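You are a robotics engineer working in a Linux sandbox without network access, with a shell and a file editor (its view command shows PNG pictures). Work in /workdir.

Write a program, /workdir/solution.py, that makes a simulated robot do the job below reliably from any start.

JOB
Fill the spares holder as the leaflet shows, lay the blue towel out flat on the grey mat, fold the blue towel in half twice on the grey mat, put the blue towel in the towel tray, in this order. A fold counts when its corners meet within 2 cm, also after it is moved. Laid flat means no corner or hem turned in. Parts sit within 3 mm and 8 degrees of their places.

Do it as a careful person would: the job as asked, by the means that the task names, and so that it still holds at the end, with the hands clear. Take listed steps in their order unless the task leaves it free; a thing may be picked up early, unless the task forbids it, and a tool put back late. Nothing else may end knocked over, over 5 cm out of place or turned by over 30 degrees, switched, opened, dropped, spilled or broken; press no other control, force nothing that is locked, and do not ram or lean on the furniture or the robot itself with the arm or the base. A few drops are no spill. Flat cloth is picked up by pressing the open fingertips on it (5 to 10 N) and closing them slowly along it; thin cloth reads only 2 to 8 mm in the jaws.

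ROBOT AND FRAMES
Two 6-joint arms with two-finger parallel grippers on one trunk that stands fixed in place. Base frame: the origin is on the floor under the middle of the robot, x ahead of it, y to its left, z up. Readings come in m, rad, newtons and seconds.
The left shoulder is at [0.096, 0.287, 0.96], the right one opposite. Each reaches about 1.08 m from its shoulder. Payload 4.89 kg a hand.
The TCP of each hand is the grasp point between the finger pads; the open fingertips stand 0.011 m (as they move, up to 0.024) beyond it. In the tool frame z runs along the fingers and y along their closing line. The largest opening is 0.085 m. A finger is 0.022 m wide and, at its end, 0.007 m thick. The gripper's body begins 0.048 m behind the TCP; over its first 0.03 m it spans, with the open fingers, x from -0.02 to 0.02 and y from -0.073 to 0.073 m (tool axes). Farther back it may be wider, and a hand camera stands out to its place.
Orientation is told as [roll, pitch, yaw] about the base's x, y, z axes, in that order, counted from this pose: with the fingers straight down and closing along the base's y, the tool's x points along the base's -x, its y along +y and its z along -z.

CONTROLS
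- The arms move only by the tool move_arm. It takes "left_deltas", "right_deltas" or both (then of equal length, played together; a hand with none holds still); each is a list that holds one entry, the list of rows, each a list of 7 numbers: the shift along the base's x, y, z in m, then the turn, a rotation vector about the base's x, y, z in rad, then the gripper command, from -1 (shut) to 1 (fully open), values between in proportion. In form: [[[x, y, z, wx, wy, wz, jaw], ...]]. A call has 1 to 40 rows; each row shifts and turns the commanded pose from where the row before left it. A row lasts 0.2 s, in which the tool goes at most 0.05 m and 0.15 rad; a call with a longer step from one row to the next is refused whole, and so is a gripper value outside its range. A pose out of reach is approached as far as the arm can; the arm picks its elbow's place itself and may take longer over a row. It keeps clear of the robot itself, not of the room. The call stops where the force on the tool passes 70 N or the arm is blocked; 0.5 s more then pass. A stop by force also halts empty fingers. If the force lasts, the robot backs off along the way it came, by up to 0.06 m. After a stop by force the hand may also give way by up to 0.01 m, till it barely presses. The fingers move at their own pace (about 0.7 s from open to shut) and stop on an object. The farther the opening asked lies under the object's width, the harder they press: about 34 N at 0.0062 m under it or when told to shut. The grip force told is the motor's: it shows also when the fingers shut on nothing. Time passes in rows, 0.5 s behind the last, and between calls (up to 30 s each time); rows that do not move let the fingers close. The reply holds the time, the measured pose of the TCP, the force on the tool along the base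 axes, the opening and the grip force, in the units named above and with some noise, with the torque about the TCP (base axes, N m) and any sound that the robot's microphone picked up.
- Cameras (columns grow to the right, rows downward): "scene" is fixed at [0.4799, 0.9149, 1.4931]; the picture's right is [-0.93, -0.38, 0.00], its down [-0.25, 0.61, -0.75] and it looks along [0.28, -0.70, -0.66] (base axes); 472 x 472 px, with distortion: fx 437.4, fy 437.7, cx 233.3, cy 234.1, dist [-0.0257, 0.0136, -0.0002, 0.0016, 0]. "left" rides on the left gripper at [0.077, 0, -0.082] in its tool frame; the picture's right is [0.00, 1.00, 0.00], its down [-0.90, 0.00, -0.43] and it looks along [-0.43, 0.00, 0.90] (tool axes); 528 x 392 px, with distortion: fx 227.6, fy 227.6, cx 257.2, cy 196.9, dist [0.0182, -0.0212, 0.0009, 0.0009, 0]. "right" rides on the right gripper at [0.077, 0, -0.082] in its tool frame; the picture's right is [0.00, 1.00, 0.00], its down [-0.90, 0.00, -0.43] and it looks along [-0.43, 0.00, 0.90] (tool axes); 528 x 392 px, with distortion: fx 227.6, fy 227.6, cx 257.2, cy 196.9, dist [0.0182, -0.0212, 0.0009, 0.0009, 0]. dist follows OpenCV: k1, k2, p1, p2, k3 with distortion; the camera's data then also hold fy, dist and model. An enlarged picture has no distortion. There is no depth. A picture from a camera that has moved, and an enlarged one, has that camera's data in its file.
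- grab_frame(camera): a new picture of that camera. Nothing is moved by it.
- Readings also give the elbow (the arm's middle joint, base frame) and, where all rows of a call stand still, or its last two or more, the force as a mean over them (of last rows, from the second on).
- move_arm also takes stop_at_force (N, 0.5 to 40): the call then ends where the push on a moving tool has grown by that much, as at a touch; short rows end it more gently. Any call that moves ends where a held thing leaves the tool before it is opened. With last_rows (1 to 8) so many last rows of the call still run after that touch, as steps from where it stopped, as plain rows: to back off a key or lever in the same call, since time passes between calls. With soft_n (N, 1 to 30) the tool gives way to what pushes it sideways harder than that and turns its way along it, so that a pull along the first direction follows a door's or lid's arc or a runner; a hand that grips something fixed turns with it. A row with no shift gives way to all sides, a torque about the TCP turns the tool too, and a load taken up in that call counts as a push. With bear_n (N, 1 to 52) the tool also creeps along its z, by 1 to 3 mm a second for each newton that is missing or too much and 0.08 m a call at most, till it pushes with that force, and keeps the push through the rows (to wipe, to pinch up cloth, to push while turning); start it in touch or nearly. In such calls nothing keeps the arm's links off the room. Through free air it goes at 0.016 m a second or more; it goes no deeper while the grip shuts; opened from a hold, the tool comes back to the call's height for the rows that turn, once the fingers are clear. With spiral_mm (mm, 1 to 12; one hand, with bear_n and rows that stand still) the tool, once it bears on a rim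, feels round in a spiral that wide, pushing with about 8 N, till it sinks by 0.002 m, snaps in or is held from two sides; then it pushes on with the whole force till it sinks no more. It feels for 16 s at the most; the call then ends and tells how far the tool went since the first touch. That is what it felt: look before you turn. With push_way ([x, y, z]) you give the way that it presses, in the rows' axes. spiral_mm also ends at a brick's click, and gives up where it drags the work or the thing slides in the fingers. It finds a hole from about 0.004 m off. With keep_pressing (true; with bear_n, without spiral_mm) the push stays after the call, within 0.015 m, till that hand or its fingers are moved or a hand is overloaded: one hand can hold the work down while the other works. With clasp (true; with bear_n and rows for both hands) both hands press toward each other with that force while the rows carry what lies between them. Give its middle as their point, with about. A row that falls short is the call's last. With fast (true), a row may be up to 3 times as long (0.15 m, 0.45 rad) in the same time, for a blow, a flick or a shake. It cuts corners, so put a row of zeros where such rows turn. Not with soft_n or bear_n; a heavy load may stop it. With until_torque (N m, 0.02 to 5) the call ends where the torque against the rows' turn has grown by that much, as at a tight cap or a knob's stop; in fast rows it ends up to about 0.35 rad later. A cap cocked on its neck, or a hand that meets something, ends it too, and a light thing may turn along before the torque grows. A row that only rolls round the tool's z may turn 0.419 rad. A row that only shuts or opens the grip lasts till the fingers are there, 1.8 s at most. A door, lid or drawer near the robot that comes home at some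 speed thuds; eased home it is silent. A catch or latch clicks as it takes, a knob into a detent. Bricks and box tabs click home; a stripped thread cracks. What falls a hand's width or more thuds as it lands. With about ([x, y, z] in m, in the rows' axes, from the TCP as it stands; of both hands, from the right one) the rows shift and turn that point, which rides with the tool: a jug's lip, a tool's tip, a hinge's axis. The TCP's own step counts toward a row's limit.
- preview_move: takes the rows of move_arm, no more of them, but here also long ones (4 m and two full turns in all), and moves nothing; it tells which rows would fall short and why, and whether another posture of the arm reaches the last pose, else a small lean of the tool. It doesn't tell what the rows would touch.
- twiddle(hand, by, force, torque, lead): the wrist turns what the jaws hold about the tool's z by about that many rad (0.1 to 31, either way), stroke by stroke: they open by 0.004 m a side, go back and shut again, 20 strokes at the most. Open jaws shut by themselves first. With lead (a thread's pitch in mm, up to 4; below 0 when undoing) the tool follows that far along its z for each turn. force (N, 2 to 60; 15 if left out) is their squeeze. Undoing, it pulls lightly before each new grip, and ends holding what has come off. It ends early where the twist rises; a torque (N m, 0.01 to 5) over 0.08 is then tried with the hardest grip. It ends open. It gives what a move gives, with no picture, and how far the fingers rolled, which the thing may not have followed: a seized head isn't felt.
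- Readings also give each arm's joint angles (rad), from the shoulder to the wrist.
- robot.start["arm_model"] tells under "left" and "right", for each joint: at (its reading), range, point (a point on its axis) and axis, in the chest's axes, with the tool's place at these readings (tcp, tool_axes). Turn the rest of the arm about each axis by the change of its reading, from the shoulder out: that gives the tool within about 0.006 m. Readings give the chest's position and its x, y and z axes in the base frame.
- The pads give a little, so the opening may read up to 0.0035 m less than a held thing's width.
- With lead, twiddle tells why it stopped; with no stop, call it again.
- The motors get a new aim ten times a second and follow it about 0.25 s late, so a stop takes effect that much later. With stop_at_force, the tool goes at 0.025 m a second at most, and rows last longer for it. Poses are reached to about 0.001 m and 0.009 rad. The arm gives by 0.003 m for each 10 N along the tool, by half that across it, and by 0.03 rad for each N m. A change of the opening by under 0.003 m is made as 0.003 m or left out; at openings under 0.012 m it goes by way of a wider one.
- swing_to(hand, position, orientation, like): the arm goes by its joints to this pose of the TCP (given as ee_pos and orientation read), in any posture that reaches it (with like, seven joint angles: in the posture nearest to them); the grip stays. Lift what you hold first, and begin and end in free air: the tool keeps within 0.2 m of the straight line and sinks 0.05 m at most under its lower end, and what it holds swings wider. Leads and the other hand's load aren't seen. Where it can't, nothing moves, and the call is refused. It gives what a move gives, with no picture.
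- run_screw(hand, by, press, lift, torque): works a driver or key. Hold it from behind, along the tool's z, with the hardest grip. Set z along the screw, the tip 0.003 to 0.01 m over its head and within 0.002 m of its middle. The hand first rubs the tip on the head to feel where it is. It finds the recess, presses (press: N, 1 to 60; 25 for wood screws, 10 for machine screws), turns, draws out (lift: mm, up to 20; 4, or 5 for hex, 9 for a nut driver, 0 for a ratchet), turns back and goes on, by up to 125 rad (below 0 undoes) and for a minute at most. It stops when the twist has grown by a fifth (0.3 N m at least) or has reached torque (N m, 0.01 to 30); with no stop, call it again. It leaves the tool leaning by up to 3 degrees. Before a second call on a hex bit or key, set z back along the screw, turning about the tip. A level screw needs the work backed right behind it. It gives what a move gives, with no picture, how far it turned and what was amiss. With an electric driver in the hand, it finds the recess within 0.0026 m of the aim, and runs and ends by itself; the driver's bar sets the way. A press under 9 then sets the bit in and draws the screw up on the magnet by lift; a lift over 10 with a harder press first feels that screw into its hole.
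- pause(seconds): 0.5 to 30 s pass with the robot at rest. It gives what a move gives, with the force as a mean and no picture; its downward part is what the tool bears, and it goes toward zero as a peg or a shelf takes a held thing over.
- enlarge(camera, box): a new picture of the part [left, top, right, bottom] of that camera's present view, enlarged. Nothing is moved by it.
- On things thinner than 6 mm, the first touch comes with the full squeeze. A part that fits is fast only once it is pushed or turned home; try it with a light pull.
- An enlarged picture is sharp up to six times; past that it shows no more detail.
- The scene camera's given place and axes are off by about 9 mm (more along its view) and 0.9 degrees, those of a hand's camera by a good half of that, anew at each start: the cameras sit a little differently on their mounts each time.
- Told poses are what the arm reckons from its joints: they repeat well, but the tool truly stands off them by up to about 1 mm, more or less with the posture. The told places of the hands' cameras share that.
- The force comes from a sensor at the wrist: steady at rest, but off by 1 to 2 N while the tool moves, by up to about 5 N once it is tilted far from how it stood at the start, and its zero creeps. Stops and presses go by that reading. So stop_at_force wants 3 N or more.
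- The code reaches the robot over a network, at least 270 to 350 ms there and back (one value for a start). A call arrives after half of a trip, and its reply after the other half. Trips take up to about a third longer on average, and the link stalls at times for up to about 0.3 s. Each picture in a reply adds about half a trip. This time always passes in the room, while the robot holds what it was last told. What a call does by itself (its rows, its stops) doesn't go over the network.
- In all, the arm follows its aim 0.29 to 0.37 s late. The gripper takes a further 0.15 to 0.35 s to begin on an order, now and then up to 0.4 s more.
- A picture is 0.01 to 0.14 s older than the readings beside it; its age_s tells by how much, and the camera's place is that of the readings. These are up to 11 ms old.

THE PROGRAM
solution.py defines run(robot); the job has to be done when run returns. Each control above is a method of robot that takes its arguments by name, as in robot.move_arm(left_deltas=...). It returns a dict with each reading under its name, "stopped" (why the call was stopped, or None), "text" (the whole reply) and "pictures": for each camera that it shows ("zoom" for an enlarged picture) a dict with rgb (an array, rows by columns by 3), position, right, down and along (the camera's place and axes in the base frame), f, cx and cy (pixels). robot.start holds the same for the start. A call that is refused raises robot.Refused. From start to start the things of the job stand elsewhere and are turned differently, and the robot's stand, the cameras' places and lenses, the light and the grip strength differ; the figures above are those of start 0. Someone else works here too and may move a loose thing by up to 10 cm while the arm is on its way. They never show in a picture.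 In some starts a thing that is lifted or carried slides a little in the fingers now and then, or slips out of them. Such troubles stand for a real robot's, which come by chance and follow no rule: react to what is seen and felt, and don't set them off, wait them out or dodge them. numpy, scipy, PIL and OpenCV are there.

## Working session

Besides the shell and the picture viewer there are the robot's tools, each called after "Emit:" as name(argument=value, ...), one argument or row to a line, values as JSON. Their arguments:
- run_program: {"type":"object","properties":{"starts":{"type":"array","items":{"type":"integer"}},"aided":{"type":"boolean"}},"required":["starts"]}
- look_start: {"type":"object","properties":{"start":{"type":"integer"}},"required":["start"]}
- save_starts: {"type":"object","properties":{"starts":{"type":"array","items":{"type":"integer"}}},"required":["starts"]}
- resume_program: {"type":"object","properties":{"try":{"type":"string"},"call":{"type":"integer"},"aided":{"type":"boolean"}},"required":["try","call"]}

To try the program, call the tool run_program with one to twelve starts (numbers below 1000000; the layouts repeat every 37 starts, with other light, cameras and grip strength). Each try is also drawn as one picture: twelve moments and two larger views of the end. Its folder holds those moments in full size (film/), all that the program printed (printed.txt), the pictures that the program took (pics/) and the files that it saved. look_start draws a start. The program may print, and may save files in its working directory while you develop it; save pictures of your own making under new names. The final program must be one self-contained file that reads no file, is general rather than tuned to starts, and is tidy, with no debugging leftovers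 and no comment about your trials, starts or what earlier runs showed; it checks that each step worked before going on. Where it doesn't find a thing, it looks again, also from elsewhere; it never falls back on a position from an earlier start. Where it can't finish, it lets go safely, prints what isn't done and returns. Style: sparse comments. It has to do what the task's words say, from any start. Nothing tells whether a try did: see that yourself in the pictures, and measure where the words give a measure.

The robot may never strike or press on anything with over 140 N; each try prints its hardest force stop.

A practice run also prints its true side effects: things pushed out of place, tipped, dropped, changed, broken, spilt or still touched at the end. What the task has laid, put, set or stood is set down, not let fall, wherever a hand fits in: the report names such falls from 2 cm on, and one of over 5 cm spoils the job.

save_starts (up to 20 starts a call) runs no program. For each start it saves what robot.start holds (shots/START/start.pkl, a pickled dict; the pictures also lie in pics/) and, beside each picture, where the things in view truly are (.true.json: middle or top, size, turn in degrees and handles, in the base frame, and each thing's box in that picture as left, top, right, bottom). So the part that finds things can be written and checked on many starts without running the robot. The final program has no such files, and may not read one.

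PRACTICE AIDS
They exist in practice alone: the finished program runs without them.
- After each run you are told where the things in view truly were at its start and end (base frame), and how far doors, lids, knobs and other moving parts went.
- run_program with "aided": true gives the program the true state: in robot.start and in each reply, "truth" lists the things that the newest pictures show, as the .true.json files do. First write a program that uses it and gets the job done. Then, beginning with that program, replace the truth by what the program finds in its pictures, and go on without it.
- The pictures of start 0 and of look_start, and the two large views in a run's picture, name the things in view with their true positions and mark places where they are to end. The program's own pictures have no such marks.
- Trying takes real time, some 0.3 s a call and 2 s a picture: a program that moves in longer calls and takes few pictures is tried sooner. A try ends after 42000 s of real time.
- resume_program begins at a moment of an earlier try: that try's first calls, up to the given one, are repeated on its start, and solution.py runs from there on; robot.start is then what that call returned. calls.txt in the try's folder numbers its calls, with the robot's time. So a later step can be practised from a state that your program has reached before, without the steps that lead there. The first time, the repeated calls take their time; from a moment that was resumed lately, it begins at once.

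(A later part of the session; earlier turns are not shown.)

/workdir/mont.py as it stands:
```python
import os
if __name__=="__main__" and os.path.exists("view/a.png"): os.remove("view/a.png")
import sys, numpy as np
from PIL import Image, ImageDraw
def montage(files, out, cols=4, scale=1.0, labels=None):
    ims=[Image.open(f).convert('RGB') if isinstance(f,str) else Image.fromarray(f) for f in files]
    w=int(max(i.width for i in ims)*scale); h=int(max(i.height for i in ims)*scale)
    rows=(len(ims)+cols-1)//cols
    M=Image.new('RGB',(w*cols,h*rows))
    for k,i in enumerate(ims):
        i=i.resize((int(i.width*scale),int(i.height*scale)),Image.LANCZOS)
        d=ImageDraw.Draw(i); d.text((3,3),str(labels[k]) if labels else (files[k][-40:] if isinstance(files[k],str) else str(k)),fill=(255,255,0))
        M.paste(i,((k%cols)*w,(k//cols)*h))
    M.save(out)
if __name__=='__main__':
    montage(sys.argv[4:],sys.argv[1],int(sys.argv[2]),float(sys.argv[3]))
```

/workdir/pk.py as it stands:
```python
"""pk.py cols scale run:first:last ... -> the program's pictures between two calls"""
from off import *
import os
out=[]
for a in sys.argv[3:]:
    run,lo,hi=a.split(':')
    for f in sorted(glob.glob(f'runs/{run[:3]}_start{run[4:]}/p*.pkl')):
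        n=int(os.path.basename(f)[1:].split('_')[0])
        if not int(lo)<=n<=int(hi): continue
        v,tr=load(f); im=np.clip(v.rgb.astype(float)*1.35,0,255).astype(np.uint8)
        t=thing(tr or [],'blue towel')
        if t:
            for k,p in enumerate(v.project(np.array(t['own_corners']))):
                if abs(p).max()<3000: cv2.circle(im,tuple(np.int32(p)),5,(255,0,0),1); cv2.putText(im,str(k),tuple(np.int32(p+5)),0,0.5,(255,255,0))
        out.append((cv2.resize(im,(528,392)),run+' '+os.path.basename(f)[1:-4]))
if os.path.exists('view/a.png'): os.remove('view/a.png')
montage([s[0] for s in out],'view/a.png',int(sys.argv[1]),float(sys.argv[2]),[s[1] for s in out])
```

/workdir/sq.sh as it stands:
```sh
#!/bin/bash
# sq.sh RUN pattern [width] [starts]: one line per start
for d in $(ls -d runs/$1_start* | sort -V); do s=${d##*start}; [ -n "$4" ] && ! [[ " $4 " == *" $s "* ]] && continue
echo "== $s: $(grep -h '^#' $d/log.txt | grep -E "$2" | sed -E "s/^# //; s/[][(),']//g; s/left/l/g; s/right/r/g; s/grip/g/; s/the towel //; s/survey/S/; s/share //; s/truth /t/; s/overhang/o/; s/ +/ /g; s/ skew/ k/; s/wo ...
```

View /workdir/view/b.png

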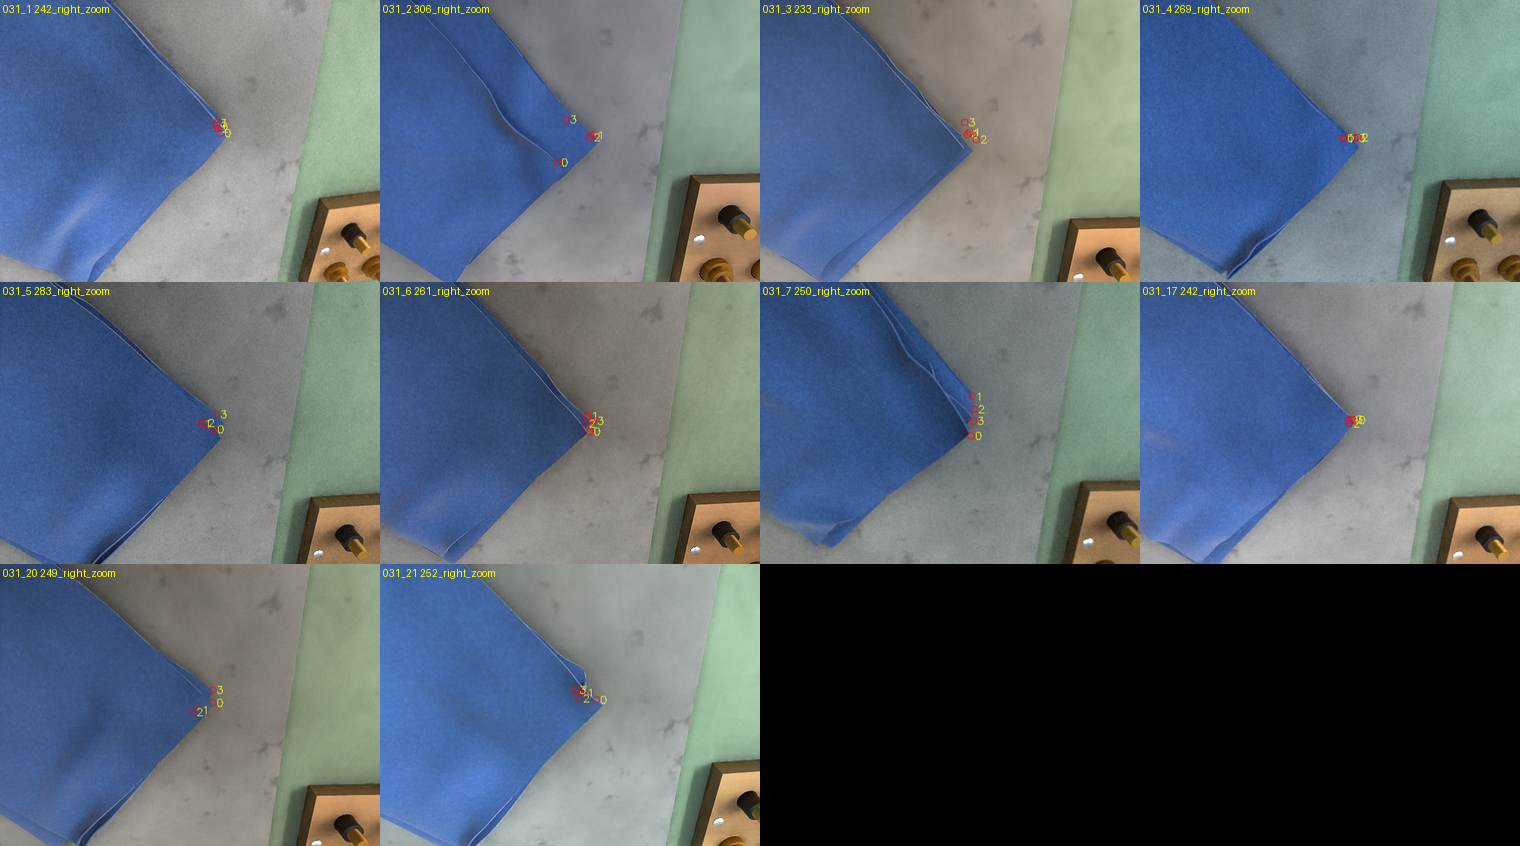

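View /workdir/view/a.png

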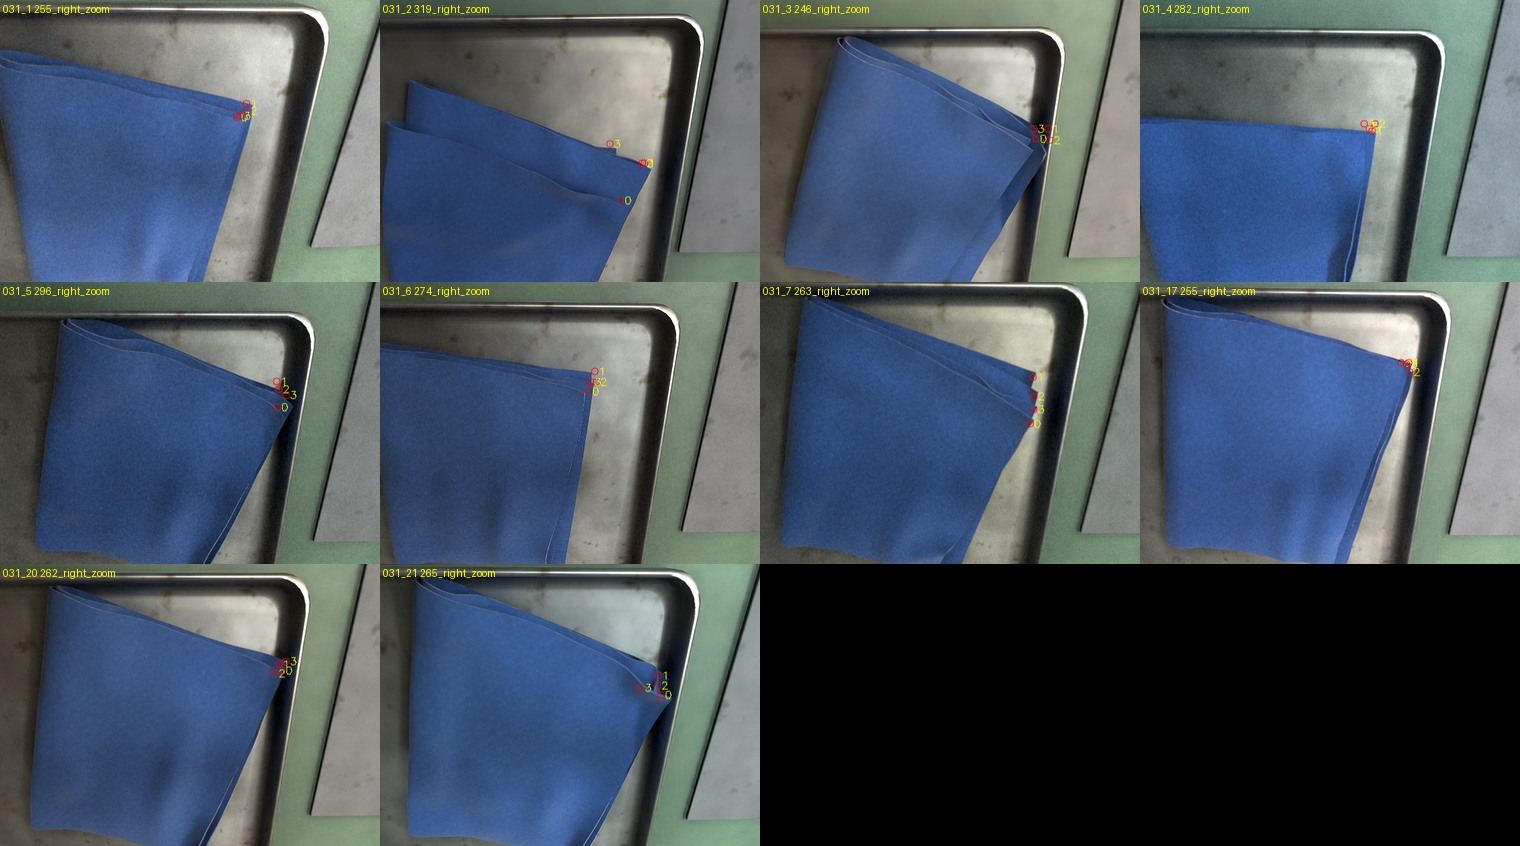

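```bash
cd /workdir && cat off.py | head -60; cat dn.py; a=""; for s in 1 2 3 4 5 6 7 17 20 21; do n=$(grep -h '^# result tray' runs/031_start$s/log.txt | head -1 | cut -d' ' -f4); a="$a 031_$s:$n:$n"; done; python3 pk.py 4 0.72 $a; grep -h '^# mounts' runs/031_start{1,2,3,4,5,6,7,17,20,21}/log.txt | sed 's/.*mat//'; ./sq.sh 031 '^# tray'
```

```text
import pickle,glob,numpy as np,cv2,time,sys
from mont import montage
for f in ('10_core','20_sight')+tuple(getattr(sys,'extra',())): exec(open(f'src/{f}.py').read(),globals())
def load(f):
    p=pickle.load(open(f,'rb')); return View(p),p.get('truth')
def thing(t,n): return next((x for x in t if x['name']==n),None)
"""dn.py cols scale run_start:n,n,... -> montage of survey dumps by call number"""
import sys,os,cv2,numpy as np
from mont import montage
out=[]
for a in sys.argv[3:]:
    run,ns=a.split(':')
    for n in ns.split(','):
        im=cv2.imread(f'runs/{run[:3]}_start{run[4:]}/d_{int(n):03d}.png')[...,::-1]
        out.append((np.clip((im.astype(float)-30)*1.8,0,255).astype(np.uint8)[90:,50:470],run+' '+n))
if os.path.exists('view/a.png'): os.remove('view/a.png')
montage([s[0] for s in out],'view/a.png',int(sys.argv[1]),float(sys.argv[2]),[s[1] for s in out])
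 [0.8700000000000001, 0.10000000000000003]
 [0.8200000000000001, -0.04999999999999993]
 [0.8200000000000001, 0.0]
 [0.8200000000000001, 0.0]
 [0.8200000000000001, 0.050000000000000044]
 [0.8200000000000001, 0.050000000000000044]
 [0.8200000000000001, 0.0]
 [0.8200000000000001, 0.052000000000000046]
 [0.8200000000000001, 0.0]
 [0.8700000000000001, 0.0]
== 1: tray 238 1.018 -0.244 0.7749 true 3. -1.;
== 2: tray 302 0.972 -0.382 0.7378 true 1. 5.;
== 3: tray 229 0.97 -0.346 0.8641 true 1. 1.;
== 4: tray 265 0.97 -0.344 0.742 true 1. -1.;
== 5: tray 279 0.968 -0.294 0.7198 true 3. -1.;
== 6: tray 257 0.968 -0.294 0.8032 true 3. -1.;
== 7: tray 246 0.97 -0.352 0.6523 true 1. 7.;
== 16: tray 246 0.97 -0.296 0.6972 true 3. -3.;
== 17: tray 238 0.97 -0.294 0.8051 true 1. -1.;
== 18: 
== 20: tray 245 0.97 -0.344 0.8361 true 1. -1.;
== 21: tray 248 1.018 -0.338 0.5192 true 3. -7.;
```

View /workdir/view/a.png

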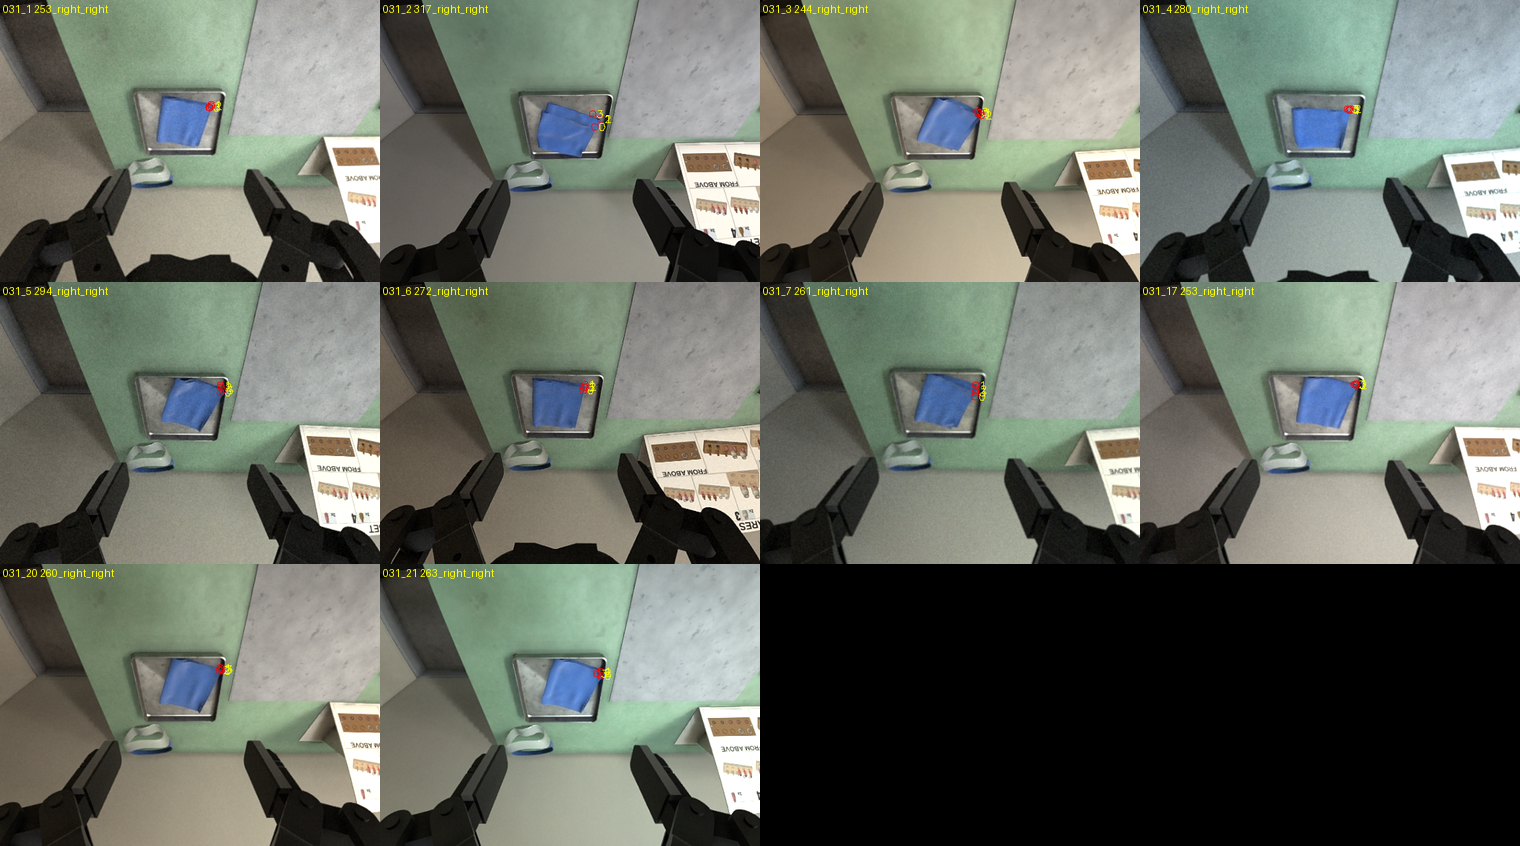

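```bash
cd /workdir && python3 dn.py 4 0.9 031_2:268,283 031_4:231,246 031_7:212,227 031_21:210,229; sed -n 1,172p src/20_sight.py | grep -n "def \|^[A-Z]" ; sed -n '/^class Bench/,/def calibrate/p' src/20_sight.py | head -70
```

```text
3:USUAL_TABLE_HEIGHT = 0.74
4:MAT = 0.39
5:MAT_THICKNESS = 0.004
6:EDGING = 0.004
7:TRAY = np.array([0.226, 0.236])
8:TRAY_RIM = 0.03
11:def shares(rgb, blur=0.7):
18:def greenness(rgb):
23:def clear_of_fingers(view, points):
32:def find_rectangle(views, grid, z, size, near=None):
41:    def summed(margin):
51:def speckle_matches(views, grid, z, search):
75:def peak_offset(three):
80:def fit_mounts(shots, mat, z):
87:    def mount(values):
98:        def misfit(values):
114:    def __init__(self, arms):
121:    def set_height(self, table_z):
124:    def floor(self, xy):
127:    def aside(self, hand):
130:    def find_mat(self):
140:    def mat_in(self, shots):
143:    def near_edge(self):
151:    def feel_height(self):
161:    def set_up_cameras(self):
class Bench:
    """The table and the mat; finding them also sets up the hand cameras."""

    def __init__(self, arms):
        self.arms = arms
        self.set_height(USUAL_TABLE_HEIGHT)
        self.find_mat()
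        self.feel_height()
        self.set_up_cameras()

    def set_height(self, table_z):
        self.table_z, self.mat_z = table_z, table_z + MAT_THICKNESS

    def floor(self, xy):
        return np.where(np.abs(xy[..., :2] - self.mat).max(-1) < MAT / 2, self.mat_z, self.table_z)

    def aside(self, hand):
        return pose([0.58, self.mat[1] + SIDE[hand] * 0.36], self.table_z + 0.3)

    def find_mat(self):
        arms = self.arms
        for x, y, lean in ((0.66, 0.2, 0.15), (0.6, 0.3, 0.25), (0.74, 0.15, 0.1)):
            arms.move({**{h: pose((x, SIDE[h] * y), self.table_z + 0.34, 0, (lean, 0)) for h in HANDS}, **{h + "_width": FULL_OPEN for h in HANDS}})
            self.first_shots = [(h, arms.look(h)) for h in HANDS]
            self.mat, score = self.mat_in(self.first_shots)
            if score > 0.45:
                return
        raise Trouble("the grey mat was not found")

    def mat_in(self, shots):
        return find_rectangle([view for _, view in shots], Grid((0.85, 0), np.array([0.45, 0.55]), 0.002), self.mat_z, np.array([MAT, MAT]))

    def near_edge(self):
        """The x at which the table ends on the robot's side."""
        grid = Grid(self.mat - [MAT / 2 + 0.06, 0], np.array([0.055, 0.15]), 0.001)
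        green = np.mean([np.median(greenness(view.plan(grid, self.table_z)), axis=1) for _, view in self.first_shots], axis=0)
        row = np.argmax(green)
        row += np.argmax(green[row:] < green.max() / 2)
        return grid.place((0, row))[0] - EDGING

    def feel_height(self):
        arms = self.arms
        spots = {h: arms.tips(h, self.mat + [-0.1, SIDE[h] * 0.11], self.mat_z + 0.012, 0) for h in HANDS}
        arms.move({**{h: raised(p, 0.1) for h, p in spots.items()}, **{h + "_width": 0.0 for h in HANDS}}, {**spots, "step": 0.03})
        arms.move({**spots, "rows": 14}, bear_n=5)
        heights = [fingertips(arms.measured(h))[2] for h in HANDS if arms.force(h)[2] > 3]
        if heights:
            self.set_height(np.mean(heights) + 0.0002 - MAT_THICKNESS)
        arms.move({h: raised(p, 0.1) for h, p in spots.items()})

    def set_up_cameras(self):
        arms, shots = self.arms, list(self.first_shots)
        for yaw, height, lean, x in ((1.4, 0.21, 0.0, -0.08), (0.0, 0.14, 0.4, -0.02), (-1.4, 0.21, 0.0, -0.08), (-2.8, 0.16, 0.0, -0.04)):
            leg = {h: pose(self.mat + [x, SIDE[h] * 0.19], self.table_z + height, SIDE[h] * yaw, (lean, 0)) for h in HANDS}
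            arms.move({**leg, **{h + "_width": FULL_OPEN for h in HANDS}})
            shots += [(h, arms.look(h)) for h in HANDS]
        arms.mount = fit_mounts(shots, self.mat, self.mat_z)[0]
        self.mat = self.mat_in(self.first_shots)[0]
        self.edge = self.near_edge()
        grid = Grid(self.mat, MAT / 2 - 0.02, 0.004)
        self.grey = {h: np.median(view.plan(grid, self.mat_z)[clear_of_fingers(view, grid.points(self.mat_z))], 0) for h, view in self.first_shots}
        arms.move({h: self.aside(h) for h in HANDS})
```

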